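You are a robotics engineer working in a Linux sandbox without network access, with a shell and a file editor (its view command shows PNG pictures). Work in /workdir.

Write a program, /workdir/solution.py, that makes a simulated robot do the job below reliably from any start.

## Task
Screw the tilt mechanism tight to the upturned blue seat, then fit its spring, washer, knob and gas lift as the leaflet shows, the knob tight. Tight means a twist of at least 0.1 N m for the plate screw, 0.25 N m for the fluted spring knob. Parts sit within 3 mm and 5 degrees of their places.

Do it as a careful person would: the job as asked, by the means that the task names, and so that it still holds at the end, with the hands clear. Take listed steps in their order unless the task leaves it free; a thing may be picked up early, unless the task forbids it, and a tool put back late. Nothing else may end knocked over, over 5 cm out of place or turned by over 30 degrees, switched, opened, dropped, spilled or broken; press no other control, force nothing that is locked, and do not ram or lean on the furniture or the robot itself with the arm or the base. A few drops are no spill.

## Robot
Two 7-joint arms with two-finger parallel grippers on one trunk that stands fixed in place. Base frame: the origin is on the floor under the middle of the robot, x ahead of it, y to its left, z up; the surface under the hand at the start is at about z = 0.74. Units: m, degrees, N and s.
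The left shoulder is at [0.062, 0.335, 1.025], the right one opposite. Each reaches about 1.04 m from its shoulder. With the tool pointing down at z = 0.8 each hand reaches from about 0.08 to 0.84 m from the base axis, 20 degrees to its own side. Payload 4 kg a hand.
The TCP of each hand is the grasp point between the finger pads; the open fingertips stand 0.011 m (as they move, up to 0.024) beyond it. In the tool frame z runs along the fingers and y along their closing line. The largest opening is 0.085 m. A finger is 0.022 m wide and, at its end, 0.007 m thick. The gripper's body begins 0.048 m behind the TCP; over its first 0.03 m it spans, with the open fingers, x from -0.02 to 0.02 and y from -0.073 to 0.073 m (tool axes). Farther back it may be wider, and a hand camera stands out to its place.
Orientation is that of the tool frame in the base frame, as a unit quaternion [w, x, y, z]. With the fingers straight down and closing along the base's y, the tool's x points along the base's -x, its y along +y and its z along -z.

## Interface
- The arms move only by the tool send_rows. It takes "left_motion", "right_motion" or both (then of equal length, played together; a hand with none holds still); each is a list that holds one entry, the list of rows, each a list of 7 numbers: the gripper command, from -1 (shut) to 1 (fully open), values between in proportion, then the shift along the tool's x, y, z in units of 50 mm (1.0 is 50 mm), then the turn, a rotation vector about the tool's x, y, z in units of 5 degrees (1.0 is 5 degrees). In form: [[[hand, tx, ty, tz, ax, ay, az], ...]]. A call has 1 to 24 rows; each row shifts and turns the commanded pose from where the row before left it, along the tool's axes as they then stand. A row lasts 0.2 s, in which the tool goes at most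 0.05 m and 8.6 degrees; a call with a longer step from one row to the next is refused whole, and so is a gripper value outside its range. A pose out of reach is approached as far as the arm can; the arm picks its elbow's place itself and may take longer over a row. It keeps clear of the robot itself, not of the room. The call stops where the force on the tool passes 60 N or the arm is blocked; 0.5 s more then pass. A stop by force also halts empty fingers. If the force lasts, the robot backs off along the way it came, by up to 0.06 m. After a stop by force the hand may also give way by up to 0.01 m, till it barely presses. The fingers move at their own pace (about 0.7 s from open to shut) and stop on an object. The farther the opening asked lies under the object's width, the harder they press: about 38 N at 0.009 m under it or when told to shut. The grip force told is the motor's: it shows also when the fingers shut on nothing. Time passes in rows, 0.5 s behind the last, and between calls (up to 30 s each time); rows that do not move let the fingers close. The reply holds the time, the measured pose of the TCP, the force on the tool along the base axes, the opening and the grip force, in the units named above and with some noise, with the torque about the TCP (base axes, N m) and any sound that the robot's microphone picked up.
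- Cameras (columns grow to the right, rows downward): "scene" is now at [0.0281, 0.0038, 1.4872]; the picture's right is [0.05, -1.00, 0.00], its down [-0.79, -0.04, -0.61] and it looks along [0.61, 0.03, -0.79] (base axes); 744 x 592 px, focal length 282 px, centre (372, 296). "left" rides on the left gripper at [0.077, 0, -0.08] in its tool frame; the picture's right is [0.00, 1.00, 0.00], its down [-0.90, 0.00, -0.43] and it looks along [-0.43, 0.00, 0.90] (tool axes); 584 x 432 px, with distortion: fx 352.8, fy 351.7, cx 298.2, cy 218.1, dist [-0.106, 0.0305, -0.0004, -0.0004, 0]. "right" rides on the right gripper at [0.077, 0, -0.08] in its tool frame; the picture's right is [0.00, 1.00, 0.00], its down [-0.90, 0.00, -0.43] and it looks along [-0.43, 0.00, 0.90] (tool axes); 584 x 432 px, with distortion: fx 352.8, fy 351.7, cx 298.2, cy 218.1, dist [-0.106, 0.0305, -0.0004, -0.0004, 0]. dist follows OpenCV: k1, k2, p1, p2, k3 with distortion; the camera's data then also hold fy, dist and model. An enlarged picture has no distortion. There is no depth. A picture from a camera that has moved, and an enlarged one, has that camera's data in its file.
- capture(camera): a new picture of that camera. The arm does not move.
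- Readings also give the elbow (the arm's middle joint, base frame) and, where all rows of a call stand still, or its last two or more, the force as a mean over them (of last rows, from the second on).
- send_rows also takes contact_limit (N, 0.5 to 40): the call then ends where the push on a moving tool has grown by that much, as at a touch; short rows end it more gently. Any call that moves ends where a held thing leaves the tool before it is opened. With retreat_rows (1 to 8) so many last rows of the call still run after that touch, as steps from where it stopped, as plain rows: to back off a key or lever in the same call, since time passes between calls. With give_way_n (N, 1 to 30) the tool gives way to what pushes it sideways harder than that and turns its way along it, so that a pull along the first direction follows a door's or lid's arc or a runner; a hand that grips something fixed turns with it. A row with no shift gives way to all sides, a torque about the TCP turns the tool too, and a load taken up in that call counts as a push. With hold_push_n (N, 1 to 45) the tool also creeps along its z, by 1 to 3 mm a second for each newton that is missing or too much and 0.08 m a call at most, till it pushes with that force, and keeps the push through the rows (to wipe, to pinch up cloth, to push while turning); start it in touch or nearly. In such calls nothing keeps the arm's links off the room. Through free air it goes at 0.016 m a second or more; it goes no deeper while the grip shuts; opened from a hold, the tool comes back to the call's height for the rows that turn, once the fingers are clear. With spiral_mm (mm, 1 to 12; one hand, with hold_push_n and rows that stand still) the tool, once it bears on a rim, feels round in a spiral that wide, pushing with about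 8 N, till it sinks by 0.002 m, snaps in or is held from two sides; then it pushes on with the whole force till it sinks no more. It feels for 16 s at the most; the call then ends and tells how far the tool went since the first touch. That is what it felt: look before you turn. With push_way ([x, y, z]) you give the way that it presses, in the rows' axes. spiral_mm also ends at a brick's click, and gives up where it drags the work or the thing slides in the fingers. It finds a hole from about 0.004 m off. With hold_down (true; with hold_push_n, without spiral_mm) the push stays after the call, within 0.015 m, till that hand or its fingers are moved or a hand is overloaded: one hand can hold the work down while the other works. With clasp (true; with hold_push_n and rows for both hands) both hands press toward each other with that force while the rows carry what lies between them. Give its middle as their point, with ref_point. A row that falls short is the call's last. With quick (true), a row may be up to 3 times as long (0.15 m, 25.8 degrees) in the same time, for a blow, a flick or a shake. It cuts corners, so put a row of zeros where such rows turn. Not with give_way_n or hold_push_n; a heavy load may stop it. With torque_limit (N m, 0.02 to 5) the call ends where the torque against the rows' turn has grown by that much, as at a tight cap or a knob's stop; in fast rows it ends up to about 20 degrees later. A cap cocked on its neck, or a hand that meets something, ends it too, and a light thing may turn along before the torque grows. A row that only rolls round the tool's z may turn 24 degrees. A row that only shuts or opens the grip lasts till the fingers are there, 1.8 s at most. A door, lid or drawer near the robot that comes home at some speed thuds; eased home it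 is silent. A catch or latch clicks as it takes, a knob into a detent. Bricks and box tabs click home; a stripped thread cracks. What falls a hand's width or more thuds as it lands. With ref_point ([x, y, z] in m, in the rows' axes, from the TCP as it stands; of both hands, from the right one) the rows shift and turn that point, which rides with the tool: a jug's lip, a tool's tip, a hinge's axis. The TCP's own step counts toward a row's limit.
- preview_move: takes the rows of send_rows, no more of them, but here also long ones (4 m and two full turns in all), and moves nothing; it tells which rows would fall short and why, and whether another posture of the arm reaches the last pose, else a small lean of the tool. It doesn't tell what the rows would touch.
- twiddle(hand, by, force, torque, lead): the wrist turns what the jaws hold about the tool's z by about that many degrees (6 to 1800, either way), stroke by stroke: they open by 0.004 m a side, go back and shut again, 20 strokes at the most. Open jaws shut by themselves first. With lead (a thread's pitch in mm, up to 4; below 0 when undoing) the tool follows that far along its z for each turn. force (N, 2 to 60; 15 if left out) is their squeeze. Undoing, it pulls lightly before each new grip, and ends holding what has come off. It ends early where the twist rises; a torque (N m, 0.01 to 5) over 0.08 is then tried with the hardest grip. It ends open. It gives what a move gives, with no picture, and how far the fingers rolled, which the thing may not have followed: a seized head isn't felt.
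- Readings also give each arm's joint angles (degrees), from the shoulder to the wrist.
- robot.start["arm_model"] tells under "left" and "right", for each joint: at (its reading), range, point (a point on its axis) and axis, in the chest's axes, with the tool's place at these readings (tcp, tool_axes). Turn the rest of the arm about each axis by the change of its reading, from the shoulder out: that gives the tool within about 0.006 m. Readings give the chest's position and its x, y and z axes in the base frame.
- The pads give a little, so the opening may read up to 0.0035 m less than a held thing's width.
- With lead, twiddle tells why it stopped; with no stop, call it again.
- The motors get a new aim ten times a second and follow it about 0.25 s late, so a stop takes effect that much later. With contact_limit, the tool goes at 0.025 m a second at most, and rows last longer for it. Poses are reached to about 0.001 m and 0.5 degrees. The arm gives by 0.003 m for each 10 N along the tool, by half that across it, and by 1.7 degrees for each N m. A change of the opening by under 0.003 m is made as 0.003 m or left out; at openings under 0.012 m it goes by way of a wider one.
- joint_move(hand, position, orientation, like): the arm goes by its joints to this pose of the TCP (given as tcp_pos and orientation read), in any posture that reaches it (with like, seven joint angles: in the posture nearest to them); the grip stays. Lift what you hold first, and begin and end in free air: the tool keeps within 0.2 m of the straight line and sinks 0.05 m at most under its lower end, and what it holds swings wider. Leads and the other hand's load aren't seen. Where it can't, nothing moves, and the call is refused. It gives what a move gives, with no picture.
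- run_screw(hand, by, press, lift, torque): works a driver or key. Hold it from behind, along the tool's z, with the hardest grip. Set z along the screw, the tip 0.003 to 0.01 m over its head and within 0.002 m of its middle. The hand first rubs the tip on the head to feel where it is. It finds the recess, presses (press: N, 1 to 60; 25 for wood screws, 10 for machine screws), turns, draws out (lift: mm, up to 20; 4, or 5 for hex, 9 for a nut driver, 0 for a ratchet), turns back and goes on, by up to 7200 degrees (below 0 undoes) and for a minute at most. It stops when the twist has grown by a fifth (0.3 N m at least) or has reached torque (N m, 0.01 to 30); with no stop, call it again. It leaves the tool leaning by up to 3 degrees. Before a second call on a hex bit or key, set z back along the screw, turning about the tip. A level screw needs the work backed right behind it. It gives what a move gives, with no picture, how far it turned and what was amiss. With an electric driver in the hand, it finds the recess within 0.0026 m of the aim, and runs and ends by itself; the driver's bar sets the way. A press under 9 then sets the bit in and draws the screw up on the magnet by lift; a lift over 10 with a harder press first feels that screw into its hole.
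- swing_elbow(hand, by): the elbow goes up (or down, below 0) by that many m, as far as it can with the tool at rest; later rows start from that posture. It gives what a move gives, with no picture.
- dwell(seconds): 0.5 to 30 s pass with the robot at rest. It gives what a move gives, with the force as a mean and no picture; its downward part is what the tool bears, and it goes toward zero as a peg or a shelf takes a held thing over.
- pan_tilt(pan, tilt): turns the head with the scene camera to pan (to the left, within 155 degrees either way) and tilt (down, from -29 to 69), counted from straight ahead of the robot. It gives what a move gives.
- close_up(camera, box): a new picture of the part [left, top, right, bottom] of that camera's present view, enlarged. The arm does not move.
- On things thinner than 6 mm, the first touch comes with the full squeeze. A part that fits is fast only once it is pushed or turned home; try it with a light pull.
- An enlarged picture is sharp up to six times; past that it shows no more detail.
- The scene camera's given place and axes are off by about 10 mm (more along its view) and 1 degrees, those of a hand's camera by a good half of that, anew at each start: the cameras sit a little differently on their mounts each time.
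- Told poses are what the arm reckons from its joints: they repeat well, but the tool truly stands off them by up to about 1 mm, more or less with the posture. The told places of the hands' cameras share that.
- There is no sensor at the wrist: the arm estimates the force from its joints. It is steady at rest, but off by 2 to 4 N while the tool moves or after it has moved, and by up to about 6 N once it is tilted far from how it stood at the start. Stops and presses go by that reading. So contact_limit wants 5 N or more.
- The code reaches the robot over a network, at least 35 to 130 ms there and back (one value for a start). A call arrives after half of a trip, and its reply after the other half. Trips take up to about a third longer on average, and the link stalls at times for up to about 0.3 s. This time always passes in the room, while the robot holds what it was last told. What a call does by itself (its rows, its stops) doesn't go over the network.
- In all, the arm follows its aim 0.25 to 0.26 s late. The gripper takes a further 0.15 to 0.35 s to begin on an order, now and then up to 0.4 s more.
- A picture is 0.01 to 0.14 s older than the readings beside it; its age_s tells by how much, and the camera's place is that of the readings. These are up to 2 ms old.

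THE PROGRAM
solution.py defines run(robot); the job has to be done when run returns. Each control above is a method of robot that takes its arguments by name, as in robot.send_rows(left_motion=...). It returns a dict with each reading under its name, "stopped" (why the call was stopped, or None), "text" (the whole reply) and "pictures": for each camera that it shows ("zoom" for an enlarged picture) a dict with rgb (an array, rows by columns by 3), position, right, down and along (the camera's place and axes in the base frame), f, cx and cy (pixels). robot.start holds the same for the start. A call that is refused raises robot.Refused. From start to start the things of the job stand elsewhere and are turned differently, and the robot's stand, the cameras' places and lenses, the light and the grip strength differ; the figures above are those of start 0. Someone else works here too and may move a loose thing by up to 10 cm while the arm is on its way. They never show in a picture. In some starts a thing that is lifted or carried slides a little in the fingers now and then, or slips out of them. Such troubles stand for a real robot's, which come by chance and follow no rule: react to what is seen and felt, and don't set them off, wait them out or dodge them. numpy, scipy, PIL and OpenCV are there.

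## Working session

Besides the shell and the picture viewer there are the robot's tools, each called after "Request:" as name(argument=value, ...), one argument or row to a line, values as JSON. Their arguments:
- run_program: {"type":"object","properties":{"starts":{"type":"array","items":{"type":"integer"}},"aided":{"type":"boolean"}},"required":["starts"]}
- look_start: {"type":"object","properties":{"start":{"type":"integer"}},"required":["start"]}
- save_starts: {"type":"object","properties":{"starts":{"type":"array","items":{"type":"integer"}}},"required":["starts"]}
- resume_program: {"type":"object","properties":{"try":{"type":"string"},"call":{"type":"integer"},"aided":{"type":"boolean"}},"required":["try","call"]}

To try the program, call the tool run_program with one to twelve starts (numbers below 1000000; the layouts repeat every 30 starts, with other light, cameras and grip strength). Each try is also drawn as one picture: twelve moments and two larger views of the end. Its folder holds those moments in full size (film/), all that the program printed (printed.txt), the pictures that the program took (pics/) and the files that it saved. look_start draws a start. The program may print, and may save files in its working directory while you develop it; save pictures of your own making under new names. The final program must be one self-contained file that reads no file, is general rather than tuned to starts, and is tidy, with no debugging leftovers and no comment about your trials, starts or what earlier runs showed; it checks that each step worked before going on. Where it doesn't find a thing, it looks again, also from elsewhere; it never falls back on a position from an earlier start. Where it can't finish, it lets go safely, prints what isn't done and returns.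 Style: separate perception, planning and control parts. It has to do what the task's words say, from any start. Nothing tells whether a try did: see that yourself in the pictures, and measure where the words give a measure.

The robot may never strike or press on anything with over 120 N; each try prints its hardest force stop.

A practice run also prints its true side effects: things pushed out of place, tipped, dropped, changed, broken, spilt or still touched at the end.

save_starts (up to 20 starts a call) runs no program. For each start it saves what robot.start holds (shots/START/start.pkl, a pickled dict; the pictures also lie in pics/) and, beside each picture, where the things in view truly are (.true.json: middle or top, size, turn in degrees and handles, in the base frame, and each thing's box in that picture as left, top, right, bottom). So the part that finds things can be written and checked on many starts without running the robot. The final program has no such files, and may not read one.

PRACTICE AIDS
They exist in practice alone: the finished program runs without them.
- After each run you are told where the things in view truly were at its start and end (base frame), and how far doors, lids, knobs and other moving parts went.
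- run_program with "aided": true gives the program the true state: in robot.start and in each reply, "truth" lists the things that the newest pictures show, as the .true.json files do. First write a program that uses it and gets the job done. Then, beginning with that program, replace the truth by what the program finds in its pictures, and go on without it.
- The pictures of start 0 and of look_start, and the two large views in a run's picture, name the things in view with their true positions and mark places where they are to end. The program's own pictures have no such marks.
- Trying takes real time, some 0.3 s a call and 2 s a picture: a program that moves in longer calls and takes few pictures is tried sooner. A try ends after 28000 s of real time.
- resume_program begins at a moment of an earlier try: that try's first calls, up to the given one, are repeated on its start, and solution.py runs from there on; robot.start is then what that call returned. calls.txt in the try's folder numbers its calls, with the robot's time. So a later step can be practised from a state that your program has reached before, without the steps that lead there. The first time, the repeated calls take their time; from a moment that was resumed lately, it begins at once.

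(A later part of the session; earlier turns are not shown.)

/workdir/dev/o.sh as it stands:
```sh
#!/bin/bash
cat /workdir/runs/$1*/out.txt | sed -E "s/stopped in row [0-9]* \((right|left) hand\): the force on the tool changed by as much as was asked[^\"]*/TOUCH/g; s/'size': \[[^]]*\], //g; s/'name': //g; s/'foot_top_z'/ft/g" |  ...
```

Request:
run_program(
  starts=[22,0,3,9,13,20,25,28],
  aided=true,
)

```text
start 22: the program ran to its end; ended at 1211 s after 950 calls; force stops 0; side effects: none; picture: runs/033_start22/film.png
truly, at the start (base frame, m): blue task seat middle [0.648, 0.034, 0.767], turned -90.0 degrees; small tilt mechanism middle [0.608, 0.367, 0.798], turned -90.0 degrees; tilt spring middle [0.568, -0.231, 0.77], turned -90.0 degrees; spring washer middle [0.568, -0.351, 0.762], turned -90.0 degrees; short gas lift middle [0.753, 0.314, 0.871], turned -90.0 degrees; plate screw middle [0.503, -0.225, 0.761], turned -90.0 degrees; plate screw middle [0.542, -0.3, 0.753], turned 132.0 degrees; plate screw middle [0.647, -0.405, 0.744], turned 25.0 degrees; plate screw middle [0.503, -0.357, 0.761], turned -90.0 degrees; fluted spring knob middle [0.633, -0.291, 0.771], turned -90.0 degrees; electric cross screwdriver middle [0.756, -0.248, 0.899], turned -90.0 degrees; knob board middle [0.578, -0.291, 0.753], turned -90.0 degrees; cross screwdriver middle [0.757, -0.334, 0.841], turned -90.0 degrees; way bar (green end pushed in: it drives in; red: o middle [0.752, -0.248, 0.848], slid to 0.005 (shut -0.005, open 0.005); electric cross screwdriver shaft middle [0.757, -0.248, 0.795], turned to -0.1 degrees (shut 0.0, open 360.0); tool block middle [0.757, -0.291, 0.775], turned -90.0 degrees
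truly, at the end (base frame, m): blue task seat middle [0.648, 0.034, 0.767], turned -90.0 degrees; small tilt mechanism middle [0.688, 0.033, 0.844], turned -90.0 degrees; tilt spring middle [0.568, -0.231, 0.77], turned -90.0 degrees; spring washer middle [0.568, -0.351, 0.762], turned -90.0 degrees; short gas lift middle [0.753, 0.314, 0.871], turned -90.0 degrees; plate screw middle [0.698, 0.12, 0.795], turned -85.0 degrees; plate screw middle [0.72, -0.055, 0.795], turned -125.0 degrees; plate screw middle [0.576, -0.055, 0.795], turned -46.0 degrees; fluted spring knob middle [0.633, -0.291, 0.771], turned -90.0 degrees
truly, parts that move: way bar (green end pushed in: it drives in; red: o slides from -5 (shut) to 5 (open) mm: 5 at the start, 5 to 5 on the way, 5 at the end; electric cross screwdriver shaft turns from 0 (shut) to 360 (open) degrees: -0.1 at the start, -38.8 to -0.1 on the way, -38.8 at the end
Mishap: the mechanism's holes do not meet the seat's.
Mishap: the right arm was stopped: stopped in row 14 (right hand): the held thing left the tool; the commanded pose is now the measured one.
Mishap: the driver does not tighten the screw.
Mishap: the electric driver was not found.
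Mishap: the electric driver was not found.
Gave up: the electric driver was not found. Not done: screwing the mechanism tight; fitting the spring; fitting the washer; fitting the knob; tightening the knob; fitting the gas lift.

start 0: the program ran to its end; ended at 1666 s after 1320 calls; force stops 0; side effects: none; picture: runs/033_start0/film.png
truly, at the start (base frame, m): blue task seat middle [0.648, -0.037, 0.767], turned -90.0 degrees; small tilt mechanism middle [0.608, 0.296, 0.798], turned -90.0 degrees; tilt spring middle [0.568, -0.301, 0.77], turned -90.0 degrees; spring washer middle [0.568, -0.421, 0.762], turned -90.0 degrees; short gas lift middle [0.753, 0.243, 0.871], turned -90.0 degrees; plate screw middle [0.473, -0.363, 0.75], turned 166.0 degrees; plate screw middle [0.515, -0.475, 0.744], turned 64.0 degrees; plate screw middle [0.549, -0.475, 0.744], turned -102.0 degrees; plate screw middle [0.469, -0.454, 0.744], turned -148.0 degrees; fluted spring knob middle [0.633, -0.361, 0.771], turned -90.0 degrees; knob board middle [0.578, -0.361, 0.753], turned -90.0 degrees; cross screwdriver middle [0.756, -0.41, 0.841], turned -92.0 degrees; electric cross screwdriver middle [0.758, -0.324, 0.899], turned -92.0 degrees; way bar (green end pushed in: it drives in; red: o middle [0.754, -0.324, 0.848], slid to 0.005 (shut -0.005, open 0.005); mechanism board middle [0.638, 0.298, 0.764], turned -90.0 degrees; electric cross screwdriver shaft middle [0.759, -0.324, 0.795], turned to -0.1 degrees (shut 0.0, open 360.0)
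truly, at the end (base frame, m): blue task seat middle [0.648, -0.037, 0.767], turned -90.0 degrees; small tilt mechanism middle [0.687, -0.038, 0.844], turned -90.0 degrees; tilt spring middle [0.568, -0.301, 0.77], turned -90.0 degrees; spring washer middle [0.568, -0.421, 0.762], turned -90.0 degrees; short gas lift middle [0.753, 0.243, 0.871], turned -90.0 degrees; plate screw middle [0.723, -0.121, 0.797], turned 167.0 degrees; fluted spring knob middle [0.633, -0.361, 0.771], turned -90.0 degrees; electric cross screwdriver middle [0.755, -0.326, 0.899], turned -88.0 degrees; cross screwdriver middle [0.754, -0.408, 0.841], turned -92.0 degrees; way bar (green end pushed in: it drives in; red: o middle [0.751, -0.325, 0.848], slid to 0.005 (shut -0.005, open 0.005); knob board middle [0.578, -0.361, 0.753], turned -90.0 degrees; electric cross screwdriver shaft middle [0.757, -0.325, 0.795], turned to -1693.2 degrees (shut 0.0, open 360.0); tool block middle [0.756, -0.367, 0.775], turned -92.0 degrees
truly, parts that move: way bar (green end pushed in: it drives in; red: o slides from -5 (shut) to 5 (open) mm: 5 at the start, 5 to 5 on the way, 5 at the end; electric cross screwdriver shaft turns from 0 (shut) to 360 (open) degrees: -0.1 at the start, -1693.2 to -0.1 on the way, -1693.2 at the end
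Mishap: the right arm finds no way.
Mishap: joint_move was refused: it found no way there; nothing moved.
Mishap: joint_move was refused: it found no way there; nothing moved.
Mishap: the electric driver was missed.
Mishap: the driver does not tighten the screw.
Mishap: the electric driver was not found.
Gave up: the electric driver was not found. Not done: screwing the mechanism tight; fitting the spring; fitting the washer; fitting the knob; tightening the knob; fitting the gas lift.

start 3: the program ran to its end; ended at 499 s after 443 calls; force stops 0; side effects: none; picture: runs/033_start3/film.png
truly, at the start (base frame, m): blue task seat middle [0.648, 0.034, 0.767], turned -90.0 degrees; small tilt mechanism middle [0.608, 0.367, 0.798], turned -90.0 degrees; tilt spring middle [0.568, -0.231, 0.77], turned -90.0 degrees; spring washer middle [0.568, -0.351, 0.762], turned -90.0 degrees; short gas lift middle [0.753, 0.314, 0.871], turned -90.0 degrees; plate screw middle [0.466, -0.234, 0.744], turned -51.0 degrees; plate screw middle [0.543, -0.304, 0.753], turned -165.0 degrees; plate screw middle [0.503, -0.313, 0.761], turned -90.0 degrees; plate screw middle [0.473, -0.367, 0.749], turned -119.0 degrees; fluted spring knob middle [0.651, -0.446, 0.766], turned 3.0 degrees; electric cross screwdriver middle [0.756, -0.248, 0.899], turned -90.0 degrees; knob board middle [0.578, -0.291, 0.753], turned -90.0 degrees
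truly, at the end (base frame, m): blue task seat middle [0.648, 0.034, 0.767], turned -90.0 degrees; small tilt mechanism middle [0.687, 0.033, 0.844], turned -90.0 degrees; tilt spring middle [0.569, -0.233, 0.77], turned -89.0 degrees; spring washer middle [0.572, -0.354, 0.762], turned -82.0 degrees; short gas lift middle [0.753, 0.314, 0.871], turned -90.0 degrees; plate screw middle [0.466, -0.234, 0.744], turned -51.0 degrees; plate screw middle [0.476, -0.37, 0.749], turned -114.0 degrees; fluted spring knob middle [0.651, -0.446, 0.766], turned 3.0 degrees; knob board middle [0.58, -0.293, 0.753], turned -89.0 degrees; way bar (green end pushed in: it drives in; red: o middle [0.752, -0.248, 0.848], slid to 0.005 (shut -0.005, open 0.005); electric cross screwdriver middle [0.756, -0.248, 0.899], turned -90.0 degrees; electric cross screwdriver shaft middle [0.757, -0.248, 0.795], turned to -0.1 degrees (shut 0.0, open 360.0); tool block middle [0.757, -0.291, 0.775], turned -90.0 degrees
truly, parts that move: way bar (green end pushed in: it drives in; red: o slides from -5 (shut) to 5 (open) mm: 5 at the start, 5 to 5 on the way, 5 at the end; electric cross screwdriver shaft turns from 0 (shut) to 360 (open) degrees: -0.1 at the start, -0.1 to -0.1 on the way, -0.1 at the end
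Mishap: the screw was missed.
Mishap: no way was found to take the screw.
Mishap: no way was found to take the screw.
Mishap: no way was found to take the screw.
Mishap: no way was found to take the screw.
Mishap: no way was found to take the screw.
Mishap: no way was found to take the screw.

start 9: the program ran to its end; ended at 929 s after 794 calls; force stops 0; side effects: none; picture: runs/033_start9/film.png
truly, at the start (base frame, m): blue task seat middle [0.683, 0.14, 0.767], turned -90.0 degrees; small tilt mechanism middle [0.643, 0.473, 0.798], turned -90.0 degrees; tilt spring middle [0.603, -0.125, 0.77], turned -90.0 degrees; spring washer middle [0.603, -0.245, 0.762], turned -90.0 degrees; short gas lift middle [0.788, 0.42, 0.871], turned -90.0 degrees; plate screw middle [0.628, -0.296, 0.748], turned -116.0 degrees; plate screw middle [0.488, -0.173, 0.744], turned 123.0 degrees; plate screw middle [0.674, -0.28, 0.753], turned -138.0 degrees; plate screw middle [0.518, -0.281, 0.752], turned -53.0 degrees; fluted spring knob middle [0.668, -0.185, 0.771], turned -90.0 degrees; knob board middle [0.613, -0.185, 0.753], turned -90.0 degrees; electric cross screwdriver middle [0.803, -0.132, 0.899], turned -94.0 degrees; cross screwdriver middle [0.798, -0.218, 0.841], turned -94.0 degrees; way bar (green end pushed in: it drives in; red: o middle [0.798, -0.132, 0.848], slid to 0.005 (shut -0.005, open 0.005)
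truly, at the end (base frame, m): blue task seat middle [0.683, 0.14, 0.767], turned -90.0 degrees; small tilt mechanism middle [0.723, 0.139, 0.844], turned -90.0 degrees; tilt spring middle [0.601, -0.126, 0.77], turned -91.0 degrees; spring washer middle [0.596, -0.246, 0.762], turned -101.0 degrees; short gas lift middle [0.788, 0.42, 0.871], turned -90.0 degrees; plate screw middle [0.488, -0.173, 0.744], turned 123.0 degrees; fluted spring knob middle [0.665, -0.187, 0.771], turned -91.0 degrees; knob board middle [0.609, -0.186, 0.753], turned -91.0 degrees; cross screwdriver middle [0.798, -0.218, 0.841], turned -94.0 degrees; tool block middle [0.801, -0.174, 0.775], turned -94.0 degrees; way bar (green end pushed in: it drives in; red: o middle [0.798, -0.132, 0.848], slid to 0.005 (shut -0.005, open 0.005); electric cross screwdriver shaft middle [0.803, -0.132, 0.795], turned to -0.1 degrees (shut 0.0, open 360.0); electric cross screwdriver middle [0.803, -0.132, 0.899], turned -94.0 degrees
truly, parts that move: way bar (green end pushed in: it drives in; red: o slides from -5 (shut) to 5 (open) mm: 5 at the start, 5 to 5 on the way, 5 at the end; electric cross screwdriver shaft turns from 0 (shut) to 360 (open) degrees: -0.1 at the start, -0.1 to -0.1 on the way, -0.1 at the end
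Mishap: the mechanism's holes do not meet the seat's.
Mishap: the screw was missed.
Mishap: no way was found to take the screw.
Mishap: no way was found to take the screw.
Mishap: no way was found to take the screw.
Mishap: no way was found to take the screw.
Mishap: no way was found to take the screw.

start 13: the program ran to its end; ended at 972 s after 865 calls; force stops 0; side effects: seat mech is still touched; picture: runs/033_start13/film.png
truly, at the start (base frame, m): blue task seat middle [0.648, 0.105, 0.767], turned -90.0 degrees; small tilt mechanism middle [0.621, 0.444, 0.798], turned -87.0 degrees; tilt spring middle [0.472, -0.321, 0.765], turned 142.0 degrees; spring washer middle [0.571, -0.275, 0.762], turned -88.0 degrees; short gas lift middle [0.769, 0.399, 0.871], turned -87.0 degrees; plate screw middle [0.48, -0.195, 0.753], turned -146.0 degrees; plate screw middle [0.473, -0.173, 0.749], turned -165.0 degrees; plate screw middle [0.531, -0.241, 0.753], turned -129.0 degrees; plate screw middle [0.527, -0.18, 0.753], turned 75.0 degrees; fluted spring knob middle [0.634, -0.213, 0.771], turned -88.0 degrees; knob board middle [0.579, -0.215, 0.753], turned -88.0 degrees; electric cross screwdriver middle [0.754, -0.182, 0.899], turned -88.0 degrees; way bar (green end pushed in: it drives in; red: o middle [0.749, -0.182, 0.848], slid to 0.005 (shut -0.005, open 0.005); cross screwdriver middle [0.757, -0.267, 0.841], turned -88.0 degrees; electric cross screwdriver shaft middle [0.754, -0.181, 0.795], turned to -0.1 degrees (shut 0.0, open 360.0); tool block middle [0.756, -0.224, 0.775], turned -88.0 degrees
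truly, at the end (base frame, m): blue task seat middle [0.648, 0.105, 0.767], turned -90.0 degrees; small tilt mechanism middle [0.687, 0.104, 0.844], turned -91.0 degrees; tilt spring middle [0.472, -0.321, 0.765], turned 142.0 degrees; spring washer middle [0.571, -0.275, 0.762], turned -88.0 degrees; short gas lift middle [0.769, 0.399, 0.871], turned -87.0 degrees; plate screw middle [0.48, -0.195, 0.753], turned -146.0 degrees; plate screw middle [0.472, -0.173, 0.749], turned -165.0 degrees; plate screw middle [0.533, -0.249, 0.753], turned -175.0 degrees; plate screw middle [0.581, 0.015, 0.801], turned -117.0 degrees; fluted spring knob middle [0.634, -0.213, 0.771], turned -88.0 degrees; knob board middle [0.579, -0.215, 0.753], turned -88.0 degrees; way bar (green end pushed in: it drives in; red: o middle [0.749, -0.182, 0.848], slid to 0.005 (shut -0.005, open 0.005); electric cross screwdriver shaft middle [0.754, -0.181, 0.795], turned to -0.1 degrees (shut 0.0, open 360.0); electric cross screwdriver middle [0.754, -0.182, 0.899], turned -88.0 degrees; tool block middle [0.756, -0.224, 0.775], turned -88.0 degrees; cross screwdriver middle [0.757, -0.267, 0.841], turned -88.0 degrees
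truly, parts that move: way bar (green end pushed in: it drives in; red: o slides from -5 (shut) to 5 (open) mm: 5 at the start, 5 to 5 on the way, 5 at the end; electric cross screwdriver shaft turns from 0 (shut) to 360 (open) degrees: -0.1 at the start, -0.1 to -0.1 on the way, -0.1 at the end
Mishap: the mechanism's holes do not meet the seat's.
Mishap: the screw was missed.
Mishap: the screw is not where it was.
Mishap: the screw does not stand in its hole.
Mishap: the screw does not go in.
Mishap: the screw does not stand in its hole.
Mishap: the screw was missed.

start 20: the program ran to its end; ended at 1692 s after 1268 calls; force stops 0; side effects: none; picture: runs/033_start20/film.png
truly, at the start (base frame, m): blue task seat middle [0.648, -0.037, 0.767], turned -90.0 degrees; small tilt mechanism middle [0.608, 0.296, 0.798], turned -90.0 degrees; tilt spring middle [0.568, -0.301, 0.77], turned -90.0 degrees; spring washer middle [0.568, -0.421, 0.762], turned -90.0 degrees; short gas lift middle [0.753, 0.243, 0.871], turned -90.0 degrees; plate screw middle [0.525, -0.32, 0.753], turned 107.0 degrees; plate screw middle [0.602, -0.474, 0.752], turned -99.0 degrees; plate screw middle [0.645, -0.451, 0.753], turned -47.0 degrees; plate screw middle [0.514, -0.474, 0.752], turned -4.0 degrees; fluted spring knob middle [0.633, -0.361, 0.771], turned -90.0 degrees; mechanism board middle [0.638, 0.298, 0.764], turned -90.0 degrees
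truly, at the end (base frame, m): blue task seat middle [0.648, -0.037, 0.767], turned -90.0 degrees; small tilt mechanism middle [0.688, -0.038, 0.844], turned -90.0 degrees; tilt spring middle [0.647, -0.09, 0.844], turned -91.0 degrees; spring washer middle [0.647, -0.091, 0.868], turned -74.0 degrees; short gas lift middle [0.65, 0.124, 0.918], turned -29.0 degrees; plate screw middle [0.598, 0.05, 0.79], turned 88.0 degrees; plate screw middle [0.576, -0.125, 0.79], turned 172.0 degrees; fluted spring knob middle [0.647, -0.091, 0.894], turned -101.0 degrees; mechanism board middle [0.637, 0.298, 0.764], turned -90.0 degrees; seat leaflet middle [0.953, -0.036, 0.873], turned -90.0 degrees; knob board middle [0.578, -0.361, 0.753], turned -90.0 degrees; electric cross screwdriver middle [0.758, -0.33, 0.899], turned -88.0 degrees
truly, parts that move: way bar (green end pushed in: it drives in; red: o slides from -5 (shut) to 5 (open) mm: 5 at the start, 5 to 5 on the way, 5 at the end; electric cross screwdriver shaft turns from 0 (shut) to 360 (open) degrees: -0.1 at the start, -8063.7 to -0.1 on the way, -8063.7 at the end
Mishap: joint_move was refused: it found no way there; nothing moved.
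Mishap: joint_move was refused: it found no way there; nothing moved.
Mishap: joint_move was refused: it found no way there; nothing moved.
Mishap: joint_move was refused: it found no way there; nothing moved.
Mishap: the gas lift is not where it was.
Mishap: joint_move was refused: it found no way there; nothing moved.
Gave up: joint_move was refused: it found no way there; nothing moved. Not done: fitting the gas lift.

start 25: the program ran to its end; ended at 1824 s after 1401 calls; force stops 0; side effects: seat lift on the floor; picture: runs/033_start25/film.png
truly, at the start (base frame, m): blue task seat middle [0.648, 0.105, 0.767], turned -90.0 degrees; small tilt mechanism middle [0.608, 0.438, 0.798], turned -90.0 degrees; tilt spring middle [0.568, -0.16, 0.77], turned -90.0 degrees; spring washer middle [0.568, -0.28, 0.762], turned -90.0 degrees; short gas lift middle [0.753, 0.385, 0.871], turned -90.0 degrees; plate screw middle [0.599, -0.335, 0.744], turned -129.0 degrees; plate screw middle [0.548, -0.219, 0.753], turned 169.0 degrees; plate screw middle [0.519, -0.327, 0.744], turned -62.0 degrees; plate screw middle [0.501, -0.152, 0.761], turned 0.0 degrees; fluted spring knob middle [0.633, -0.22, 0.771], turned -90.0 degrees
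truly, at the end (base frame, m): blue task seat middle [0.648, 0.104, 0.767], turned -90.0 degrees; small tilt mechanism middle [0.687, 0.101, 0.844], turned -90.0 degrees; tilt spring middle [0.647, 0.049, 0.844], turned -90.0 degrees; spring washer middle [0.647, 0.049, 0.868], turned -37.0 degrees; short gas lift middle [0.077, 0.347, 0.025], turned 85.0 degrees; plate screw middle [0.598, 0.19, 0.79], turned 146.0 degrees; plate screw middle [0.698, 0.19, 0.79], turned 128.0 degrees; plate screw middle [0.719, 0.015, 0.79], turned -130.0 degrees; plate screw middle [0.575, 0.015, 0.79], turned -60.0 degrees; fluted spring knob middle [0.647, 0.049, 0.894], turned -58.0 degrees
truly, parts that move: way bar (green end pushed in: it drives in; red: o slides from -5 (shut) to 5 (open) mm: 5 at the start, 5 to 5 on the way, 5 at the end; electric cross screwdriver shaft turns from 0 (shut) to 360 (open) degrees: -0.1 at the start, -7830.9 to -0.1 on the way, -7830.9 at the end
Mishap: the left arm fell short by 3 mm.
Mishap: the screw does not stand in its hole.
Mishap: the screw was missed.
Mishap: joint_move was refused: it found no way there; nothing moved.
Mishap: the washer is not where it was.
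Mishap: joint_move was refused: it found no way there; nothing moved.
Mishap: the gas lift was not found.

start 28: the program ran to its end; ended at 1216 s after 1028 calls; force stops 0; side effects: seat screw3 is still touched; picture: runs/033_start28/film.png
truly, at the start (base frame, m): blue task seat middle [0.648, 0.105, 0.767], turned -90.0 degrees; small tilt mechanism middle [0.608, 0.438, 0.798], turned -90.0 degrees; tilt spring middle [0.596, -0.367, 0.757], turned -175.0 degrees; spring washer middle [0.568, -0.28, 0.762], turned -90.0 degrees; short gas lift middle [0.753, 0.385, 0.871], turned -90.0 degrees; plate screw middle [0.481, -0.125, 0.752], turned -179.0 degrees; plate screw middle [0.521, -0.332, 0.752], turned -117.0 degrees; plate screw middle [0.529, -0.172, 0.753], turned -95.0 degrees; plate screw middle [0.55, -0.192, 0.753], turned -175.0 degrees; fluted spring knob middle [0.633, -0.22, 0.771], turned -90.0 degrees; knob board middle [0.578, -0.22, 0.753], turned -90.0 degrees; electric cross screwdriver middle [0.767, -0.164, 0.899], turned -98.0 degrees; cross screwdriver middle [0.756, -0.249, 0.841], turned -98.0 degrees; way bar (green end pushed in: it drives in; red: o middle [0.763, -0.163, 0.848], slid to 0.005 (shut -0.005, open 0.005)
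truly, at the end (base frame, m): blue task seat middle [0.648, 0.111, 0.767], turned -90.0 degrees; small tilt mechanism middle [0.688, 0.105, 0.844], turned -90.0 degrees; tilt spring middle [0.596, -0.367, 0.757], turned -175.0 degrees; spring washer middle [0.568, -0.28, 0.762], turned -90.0 degrees; short gas lift middle [0.753, 0.385, 0.871], turned -90.0 degrees; plate screw middle [0.481, -0.125, 0.752], turned -179.0 degrees; plate screw middle [0.521, -0.332, 0.752], turned -117.0 degrees; plate screw middle [0.529, -0.172, 0.753], turned -95.0 degrees; plate screw middle [0.58, 0.016, 0.81], turned -119.0 degrees; fluted spring knob middle [0.633, -0.22, 0.771], turned -90.0 degrees; knob board middle [0.578, -0.22, 0.753], turned -90.0 degrees; electric cross screwdriver middle [0.767, -0.164, 0.899], turned -98.0 degrees; tool block middle [0.762, -0.206, 0.775], turned -98.0 degrees; cross screwdriver middle [0.756, -0.249, 0.841], turned -98.0 degrees; seat leaflet middle [0.953, 0.105, 0.873], turned -90.0 degrees; mechanism board middle [0.638, 0.44, 0.764], turned -90.0 degrees
truly, parts that move: way bar (green end pushed in: it drives in; red: o slides from -5 (shut) to 5 (open) mm: 5 at the start, 5 to 5 on the way, 5 at the end; electric cross screwdriver shaft turns from 0 (shut) to 360 (open) degrees: -0.1 at the start, -0.1 to -0.1 on the way, -0.1 at the end
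Mishap: the screw was missed.
Mishap: the screw was missed.
Mishap: the screw was missed.
Mishap: the screw does not go in.
Mishap: the screw is not where it was.
Mishap: the screw does not go in.
Mishap: the left arm fell short by 3 mm.
```

```bash
cd /workdir; for s in 22 9 13 28 25; do echo "== $s"; dev/o.sh 033_start$s 150 | sed -n '/Done: finding the parts/,/Done: putting/p' | grep -v "joint_move\|near mount"; done
```

```text
== 22
60 ## Done: finding the parts. t=76
69  flat v11-12 [0.5 -0.1 0.0] -0.04 q 0.80
69 measure seat v12 [647.1 32.6 795.0] -0.02 err [-0.9 -1.4 0.4] tilt 0/0
81  flat v13-14 [0.4 -0.8 0.0] -0.08 q 0.83
81 measure tilt mechanism v14 [567.4 366.1 749.0] -0.11 err [-0.6 -1.0 -0.1] tilt 0/0
96  took tilt mechanism op [57.9] off [-0.4 -0.0 0.1] F [-1.2 -1.   0.1]
107   lower to [792.0] foot [647.2 32.8 794.8] F [ 1.5 -1.4 -3.6]
118  flat v16-17 [-0.8 0.5 0.0] 0.01 q 0.75
118 measure tilt mechanism v17 [646.4 33.4 795.0] 0.25 err [-0.6 -0.5 -0.1] tilt 0/0
131  took tilt mechanism op [57.9] off [0.1 -0.2 -0.7] F [-2.3  0.8  4.1]
137   lower to [792.0] foot [647.0 33.5 794.9] F [-1.2 -1.9 -3. ]
148  flat v19-20 [0.3 -0.2 0.0] 0.01 q 0.74
148 measure tilt mechanism v20 [647.2 33.2 795.0] 0.19 err [-0.8 -0.6 -0.1] tilt 0/0
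161  took tilt mechanism op [57.9] off [0.7 0.7 -0.5] F [ 1.6 -2.4  2.3]
168   lower to [792.0] foot [647.5 32.5 795.1] F [ 0.2 -1.3 -3.5]
179  flat v22-23 [0.5 0.3 0.0] -0.07 q 0.75
179 measure tilt mechanism v23 [648.0 32.7 795.0] -0.36 err [-1.0 -0.5 -0.1] tilt 0/0
192  took tilt mechanism op [57.9] off [0.3 -0.1 0.4] F [-1.2  0.3  2.6]
200   lower to [792.0] foot [647.8 32.0 794.9] F [ 0.5 -1.8 -3.3]
211  flat v25-26 [0.3 -0.3 0.0] -0.30 q 0.73
211 measure tilt mechanism v26 [648.1 31.8 795.0] -0.55 err [-0.9 -0.6 -0.1] tilt 0/0
224  took tilt mechanism op [57.9] off [-0.3 -0.2 0.4] F [-3.2 -0.6  1.5]
232   lower to [792.0] foot [647.3 32.3 794.8] F [ 1.6 -1.3 -5.2]
243  flat v28-29 [-0.5 0.6 0.0] 0.25 q 0.78
243 measure tilt mechanism v29 [646.8 32.9 795.0] 0.43 err [-1.2 -0.8 -0.1] tilt 0/0
255  took tilt mechanism op [57.9] off [0.3 0.4 0.1] F [ 1.5 -1.  -0.1]
261   lower to [792.0] foot [647.5 32.4 795.2] F [-0.1 -1.  -3.1]
263 ## Mishap: the mechanism's holes do not meet the seat's. t=315
272 level tilt mechanism v31-32 [647.4 33.3 794.7] -0.0 q 0.74 err [-0.6 0.3 -0.4] tilt 0/0
279  flat v33-34 [0.3 -1.3 0.0] -0.16 q 0.76
279 measure tilt mechanism v34 [647.7 32.0 794.7] -0.20 err [-0.3 -1.1 -0.4] tilt 0/0
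292  took tilt mechanism op [57.9] off [-0.3 0.3 0.4] F [ 0.6 -0.3  0.6]
300   lower to [792.0] foot [647.3 32.1 794.8] F [ 1.4 -0.3 -3.3]
312  flat v36-37 [0.4 0.7 0.0] -0.39 q 0.83
312 measure tilt mechanism v37 [647.7 32.9 795.0] -0.08 err [-0.3 -0.2 -0.1] tilt 0/0
325  took tilt mechanism op [57.9] off [0.2 0.5 -0.2] F [-2.2 -0.5  1.2]
333   lower to [792.0] foot [646.9 32.6 794.8] F [-0.6 -1.  -3.2]
344  flat v39-40 [0.1 -0.2 0.0] 0.09 q 0.72
344 measure tilt mechanism v40 [647.1 32.4 795.0] 0.02 err [-0.9 -0.6 -0.1] tilt 0/0
344 ## Done: putting the mechanism on the seat. t=403
== 9
63 ## Done: finding the parts. t=78
74  flat v11-12 [1.3 -0.2 0.0] -0.11 q 0.82
74 measure seat v12 [682.7 139.1 795.0] -0.03 err [-0.3 -0.9 0.4] tilt 0/0
80  flat v13-14 [1.1 0.3 0.0] 0.02 q 0.79
80 measure tilt mechanism v14 [603.0 473.0 749.0] 0.09 err [-0.0 0.1 -0.1] tilt 0/0
91  took tilt mechanism op [57.9] off [0.5 0.5 0.7] F [-1.9 -1.   1.1]
102   lower to [792.0] foot [682.8 139.2 794.8] F [ 0.   0.9 -4.2]
113  flat v16-17 [1.0 0.2 0.0] -0.19 q 0.79
113 measure tilt mechanism v17 [683.8 139.4 795.0] -0.32 err [-0.2 0.2 -0.1] tilt 0/0
124  took tilt mechanism op [57.9] off [-0.8 -0.1 0.6] F [-2.4  0.5  0.8]
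133   lower to [792.0] foot [682.9 139.5 794.9] F [-0.2 -0.3 -3.6]
144  flat v19-20 [-0.8 0.3 0.0] 0.20 q 0.77
144 measure tilt mechanism v20 [682.1 139.8 795.0] 0.37 err [-0.9 1.0 -0.1] tilt 0/0
157  took tilt mechanism op [57.9] off [0.2 -0.1 -0.4] F [-1.4  0.5  3.9]
166   lower to [792.0] foot [682.7 138.7 794.6] F [-1.4  0.8 -4.5]
177  flat v22-23 [0.0 -1.1 0.0] -0.49 q 0.72
177 measure tilt mechanism v23 [682.7 137.7 795.0] -0.51 err [-0.3 -0.7 -0.1] tilt 0/0
188  took tilt mechanism op [57.9] off [-0.1 0.4 0.6] F [ 0.6 -0.3  0.7]
197   lower to [792.0] foot [682.1 138.5 795.0] F [-0.2 -0.8 -4.2]
208  flat v25-26 [-0.9 0.1 0.0] 0.12 q 0.74
208 measure tilt mechanism v26 [681.2 138.6 795.0] -0.05 err [-0.8 -0.4 -0.1] tilt 0/0
220  took tilt mechanism op [57.9] off [-0.2 0.2 -0.4] F [0.6 0.6 0.9]
229   lower to [792.0] foot [682.8 139.3 794.8] F [ 0.5 -1.3 -2.1]
241  flat v28-29 [-0.6 0.7 0.0] 0.02 q 0.77
241 measure tilt mechanism v29 [682.2 140.0 795.0] -0.12 err [-0.8 -0.1 -0.1] tilt 0/0
254  took tilt mechanism op [57.9] off [0.4 -0.5 -0.2] F [1.1 0.1 2.8]
263   lower to [792.0] foot [682.4 139.0 794.8] F [-0.4 -0.2 -4.3]
265 ## Mishap: the mechanism's holes do not meet the seat's. t=306
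273 level tilt mechanism v31-32 [681.3 139.7 794.7] 0.5 q 0.72 err [-1.7 0.1 -0.4] tilt 0/0
280  flat v33-34 [1.0 0.1 0.0] 0.26 q 0.72
280 measure tilt mechanism v34 [682.4 139.8 794.7] 0.80 err [-0.6 0.4 -0.4] tilt 0/0
292  took tilt mechanism op [57.9] off [-0.4 0.4 -0.3] F [-1.8  0.9  2. ]
301   lower to [792.0] foot [682.6 139.0 794.7] F [-1.2  0.2 -3.5]
313  flat v36-37 [-0.8 -1.0 0.0] -0.34 q 0.72
313 measure tilt mechanism v37 [681.8 138.0 795.0] 0.12 err [-1.2 -0.9 -0.1] tilt 0/0
325  took tilt mechanism op [57.9] off [-0.2 -0.0 -0.6] F [-0.4  0.3  0.6]
331   lower to [792.0] foot [682.5 139.1 795.2] F [-1.8  0.3 -3.8]
342  flat v39-40 [-0.6 0.6 0.0] 0.06 q 0.75
342 measure tilt mechanism v40 [682.0 139.7 795.0] 0.08 err [-1.0 -0.3 -0.1] tilt 0/0
355  took tilt mechanism op [57.9] off [-0.4 0.1 0.1] F [2.9 1.5 0.9]
361   lower to [792.0] foot [682.9 139.6 794.9] F [-0.6 -0.2 -5.4]
372  flat v42-43 [-1.0 0.7 0.0] 0.24 q 0.77
372 measure tilt mechanism v43 [681.9 140.2 795.0] 0.33 err [-0.1 0.4 -0.1] tilt 0/0
385  took tilt mechanism op [57.9] off [-0.6 -0.2 -0.1] F [0.6 0.4 2.5]
393   lower to [792.0] foot [682.8 139.6 795.0] F [-0.7  0.  -1.7]
404  flat v45-46 [-0.3 -0.6 0.0] -0.07 q 0.76
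404 measure tilt mechanism v46 [682.5 138.9 795.0] -0.14 err [-0.5 -0.2 -0.1] tilt 0/0
404 ## Done: putting the mechanism on the seat. t=460
== 13
62 ## Done: finding the parts. t=74
73  flat v11-12 [1.2 -0.3 0.0] 0.00 q 0.83
73 measure seat v12 [647.2 103.5 795.0] -0.02 err [-0.8 -1.5 0.4] tilt 0/0
82  flat v13-14 [1.2 -0.0 0.0] -0.04 q 0.81
82 measure tilt mechanism v14 [580.4 440.5 749.0] 3.36 err [-0.7 -1.1 -0.1] tilt 0/0
95  took tilt mechanism op [58.1] off [0.2 0.2 -0.9] F [1.4 1.1 2.9]
105   lower to [792.0] foot [647.5 103.5 794.8] F [ 0.5  0.7 -3.7]
116  flat v16-17 [-0.2 0.2 0.0] 0.29 q 0.71
116 measure tilt mechanism v17 [647.4 103.7 795.0] 0.31 err [-0.6 -0.1 -0.1] tilt 0/0
129  took tilt mechanism op [58.1] off [-0.3 0.1 -0.2] F [2.6 1.  0.9]
136   lower to [792.0] foot [647.3 104.0 794.5] F [ 1.4 -1.  -1.2]
148  flat v19-20 [-1.0 0.5 0.0] 0.05 q 0.77
148 measure tilt mechanism v20 [646.2 104.5 795.0] -0.22 err [-0.8 -0.6 -0.1] tilt 0/0
161  took tilt mechanism op [58.1] off [-0.4 0.1 0.4] F [0.2 0.7 2.4]
168   lower to [792.0] foot [647.4 103.5 795.1] F [-0.8  0.5 -5.4]
180  flat v22-23 [-0.5 -0.2 0.0] 0.11 q 0.73
180 measure tilt mechanism v23 [647.0 103.3 795.0] 0.38 err [-1.0 -0.4 -0.1] tilt 0/0
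191  took tilt mechanism op [58.1] off [-0.4 0.3 0.6] F [2.8 1.7 3.2]
200   lower to [792.0] foot [646.8 103.3 795.2] F [-0.4  1.2 -1.9]
211  flat v25-26 [-0.9 0.0 0.0] -0.01 q 0.71
211 measure tilt mechanism v26 [645.8 103.3 795.0] -0.11 err [-1.2 -0.8 -0.1] tilt 0/0
223  took tilt mechanism op [58.1] off [-0.4 0.6 -0.3] F [1.5 3.1 3.8]
233   lower to [792.0] foot [647.5 103.0 795.1] F [ 0.4  1.2 -6.2]
244  flat v28-29 [-0.6 0.2 0.0] 0.18 q 0.72
244 measure tilt mechanism v29 [646.9 103.2 795.0] 0.48 err [-1.1 -0.5 -0.1] tilt 0/0
257  took tilt mechanism op [58.1] off [0.3 -0.0 1.1] F [-1.3  1.1  1. ]
265   lower to [792.0] foot [647.7 104.1 794.8] F [ 1.5  1.  -4.3]
267 ## Mishap: the mechanism's holes do not meet the seat's. t=298
276 level tilt mechanism v31-32 [646.5 104.9 794.7] -0.1 q 0.75 err [-1.5 -0.2 -0.4] tilt 0/0
283  flat v33-34 [0.8 -0.8 0.0] 0.07 q 0.72
283 measure tilt mechanism v34 [647.2 104.0 794.7] -0.03 err [-0.8 -1.0 -0.4] tilt 0/0
283 ## Done: putting the mechanism on the seat. t=312
== 28
62 ## Done: finding the parts. t=78
72  flat v11-12 [0.1 0.3 0.0] 0.00 q 0.82
72 measure seat v12 [647.9 103.8 795.0] 0.07 err [-0.1 -1.2 0.4] tilt 0/0
79  flat v13-14 [0.1 0.0 0.0] 0.07 q 0.79
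79 measure tilt mechanism v14 [567.8 437.8 749.0] 0.15 err [-0.2 -0.1 -0.1] tilt 0/0
92  took tilt mechanism op [58.0] off [0.4 0.4 -0.3] F [-2.7  0.9  3. ]
103   lower to [792.0] foot [647.5 104.0 795.2] F [-0.5 -0.1 -5.2]
114  flat v16-17 [0.9 -0.5 0.0] -0.31 q 0.73
114 measure tilt mechanism v17 [648.4 103.5 795.0] 0.00 err [0.4 -0.5 -0.1] tilt 0/0
127  took tilt mechanism op [58.0] off [0.2 -0.4 -0.4] F [-1.7  1.3  1.9]
134   lower to [792.0] foot [648.3 103.9 795.0] F [-0.2  1.  -3.4]
145  flat v19-20 [0.5 -0.2 0.0] 0.03 q 0.70
145 measure tilt mechanism v20 [648.8 103.6 795.0] -0.03 err [0.8 -0.4 -0.1] tilt 0/0
158  took tilt mechanism op [58.0] off [-0.3 0.0 -0.1] F [-1.   0.   0.3]
166   lower to [792.0] foot [648.1 103.6 794.7] F [-1.   0.6 -3.8]
178  flat v22-23 [-0.2 0.3 0.0] 0.23 q 0.74
178 measure tilt mechanism v23 [647.9 103.9 795.0] 0.70 err [-0.1 -0.6 -0.1] tilt 0/0
189  took tilt mechanism op [58.0] off [-0.5 0.6 -3.3] F [-1.  -0.7 -6.5]
198   lower to [792.0] foot [648.5 103.9 795.1] F [-0.6  1.  -3.7]
210  flat v25-26 [-0.3 -7.4 0.0] -0.35 q 0.68
210 measure tilt mechanism v26 [648.2 96.5 795.0] -0.21 err [0.2 0.3 -0.1] tilt 0/0
223  took tilt mechanism op [58.0] off [-0.8 0.2 -0.3] F [-1.8  0.8  1. ]
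232   lower to [792.0] foot [648.3 104.2 794.9] F [-0.7  0.6 -3.1]
243  flat v28-29 [-0.6 -0.1 0.0] -0.10 q 0.68
243 measure tilt mechanism v29 [647.7 104.1 795.0] 0.18 err [-0.3 -0.7 -0.1] tilt 0/0
243 ## Done: putting the mechanism on the seat. t=287
== 25
67 ## Done: finding the parts. t=78
76  flat v13-14 [0.1 -0.2 0.0] 0.03 q 0.83
76 measure seat v14 [648.0 104.1 795.0] 0.05 err [-0.0 -0.9 0.4] tilt 0/0
83  flat v15-16 [-0.6 -0.1 0.0] 0.06 q 0.82
83 measure tilt mechanism v16 [567.9 438.0 749.0] 0.14 err [-0.1 0.1 -0.1] tilt 0/0
94  took tilt mechanism op [58.0] off [-0.3 0.3 -0.2] F [-1.4  0.4  0.6]
105   lower to [792.0] foot [647.3 104.0 794.9] F [-0.7  0.4 -2.3]
117  flat v18-19 [-0.2 -0.3 0.0] 0.01 q 0.73
117 measure tilt mechanism v19 [647.1 103.7 795.0] 0.23 err [0.1 -0.1 -0.1] tilt 0/0
130  took tilt mechanism op [58.0] off [-0.6 0.5 -0.6] F [1.4 0.6 1.1]
140   lower to [792.0] foot [647.8 103.3 795.0] F [-0.9 -0.9 -4.8]
152  flat v21-22 [-0.1 0.7 0.0] 0.23 q 0.80
152 measure tilt mechanism v22 [647.8 104.0 795.0] -0.03 err [0.8 -0.0 -0.1] tilt 0/0
152 ## Done: putting the mechanism on the seat. t=172
```

```bash
cd /workdir; ls; wc -l src/*; ls dev runs | head -100
```

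```text
__pycache__
build.sh
dev
old
pics
runs
shots
solution.py
src
start0
tab.py
   222 src/a1_geometry.py
    31 src/a2_shapes.py
   252 src/b1_view.py
    44 src/b2_calibrate.py
   200 src/b3_models.py
   245 src/b4_find.py
    93 src/c1_kin.py
   204 src/c2_world.py
   173 src/c3_grips.py
   172 src/d_control.py
   247 src/e_worker.py
   465 src/f_job.py
  2348 total
dev:
ba.py
base.py
cache_0.pkl
cache_13.pkl
cache_19.pkl
cache_20.pkl
cache_23.pkl
cache_25.pkl
cache_28.pkl
cache_3.pkl
cache_7.pkl
cache_9.pkl
cal.pkl
cal.py
cal2.py
cal3.py
cal4.py
cal5.py
ctl0.py
dry.py
dry_stubs.py
dryall.sh
e1.py
e10.py
e2.py
e3.py
e4.py
e5.py
e6.py
e7.py
e8.py
e9.py
env.py
fits.py
g1.py
g2.py
g3.py
g4.py
g5.py
hook.py
k2.py
kin.py
lay_0.pkl
lay_1.pkl
lay_10.pkl
lay_11.pkl
lay_12.pkl
lay_13.pkl
lay_15.pkl
lay_16.pkl
lay_17.pkl
lay_18.pkl
lay_19.pkl
lay_2.pkl
lay_20.pkl
lay_21.pkl
lay_22.pkl
lay_23.pkl
lay_24.pkl
lay_25.pkl
lay_26.pkl
lay_27.pkl
lay_28.pkl
lay_29.pkl
lay_3.pkl
lay_4.pkl
lay_5.pkl
lay_6.pkl
lay_7.pkl
lay_8.pkl
lay_9.pkl
m1.py
o.sh
p0.py
p1.py
p2.py
p3.py
p4.py
p5.py
p6.py
p7.py
q0.py
q1.py
q2.py
res.sh
s22.py
sheet.py
snap.py
sub.py
views010.pkl
world.py
x1.py
x2.py

runs:
002_start1
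004_start0
005_start0
006_start0
```

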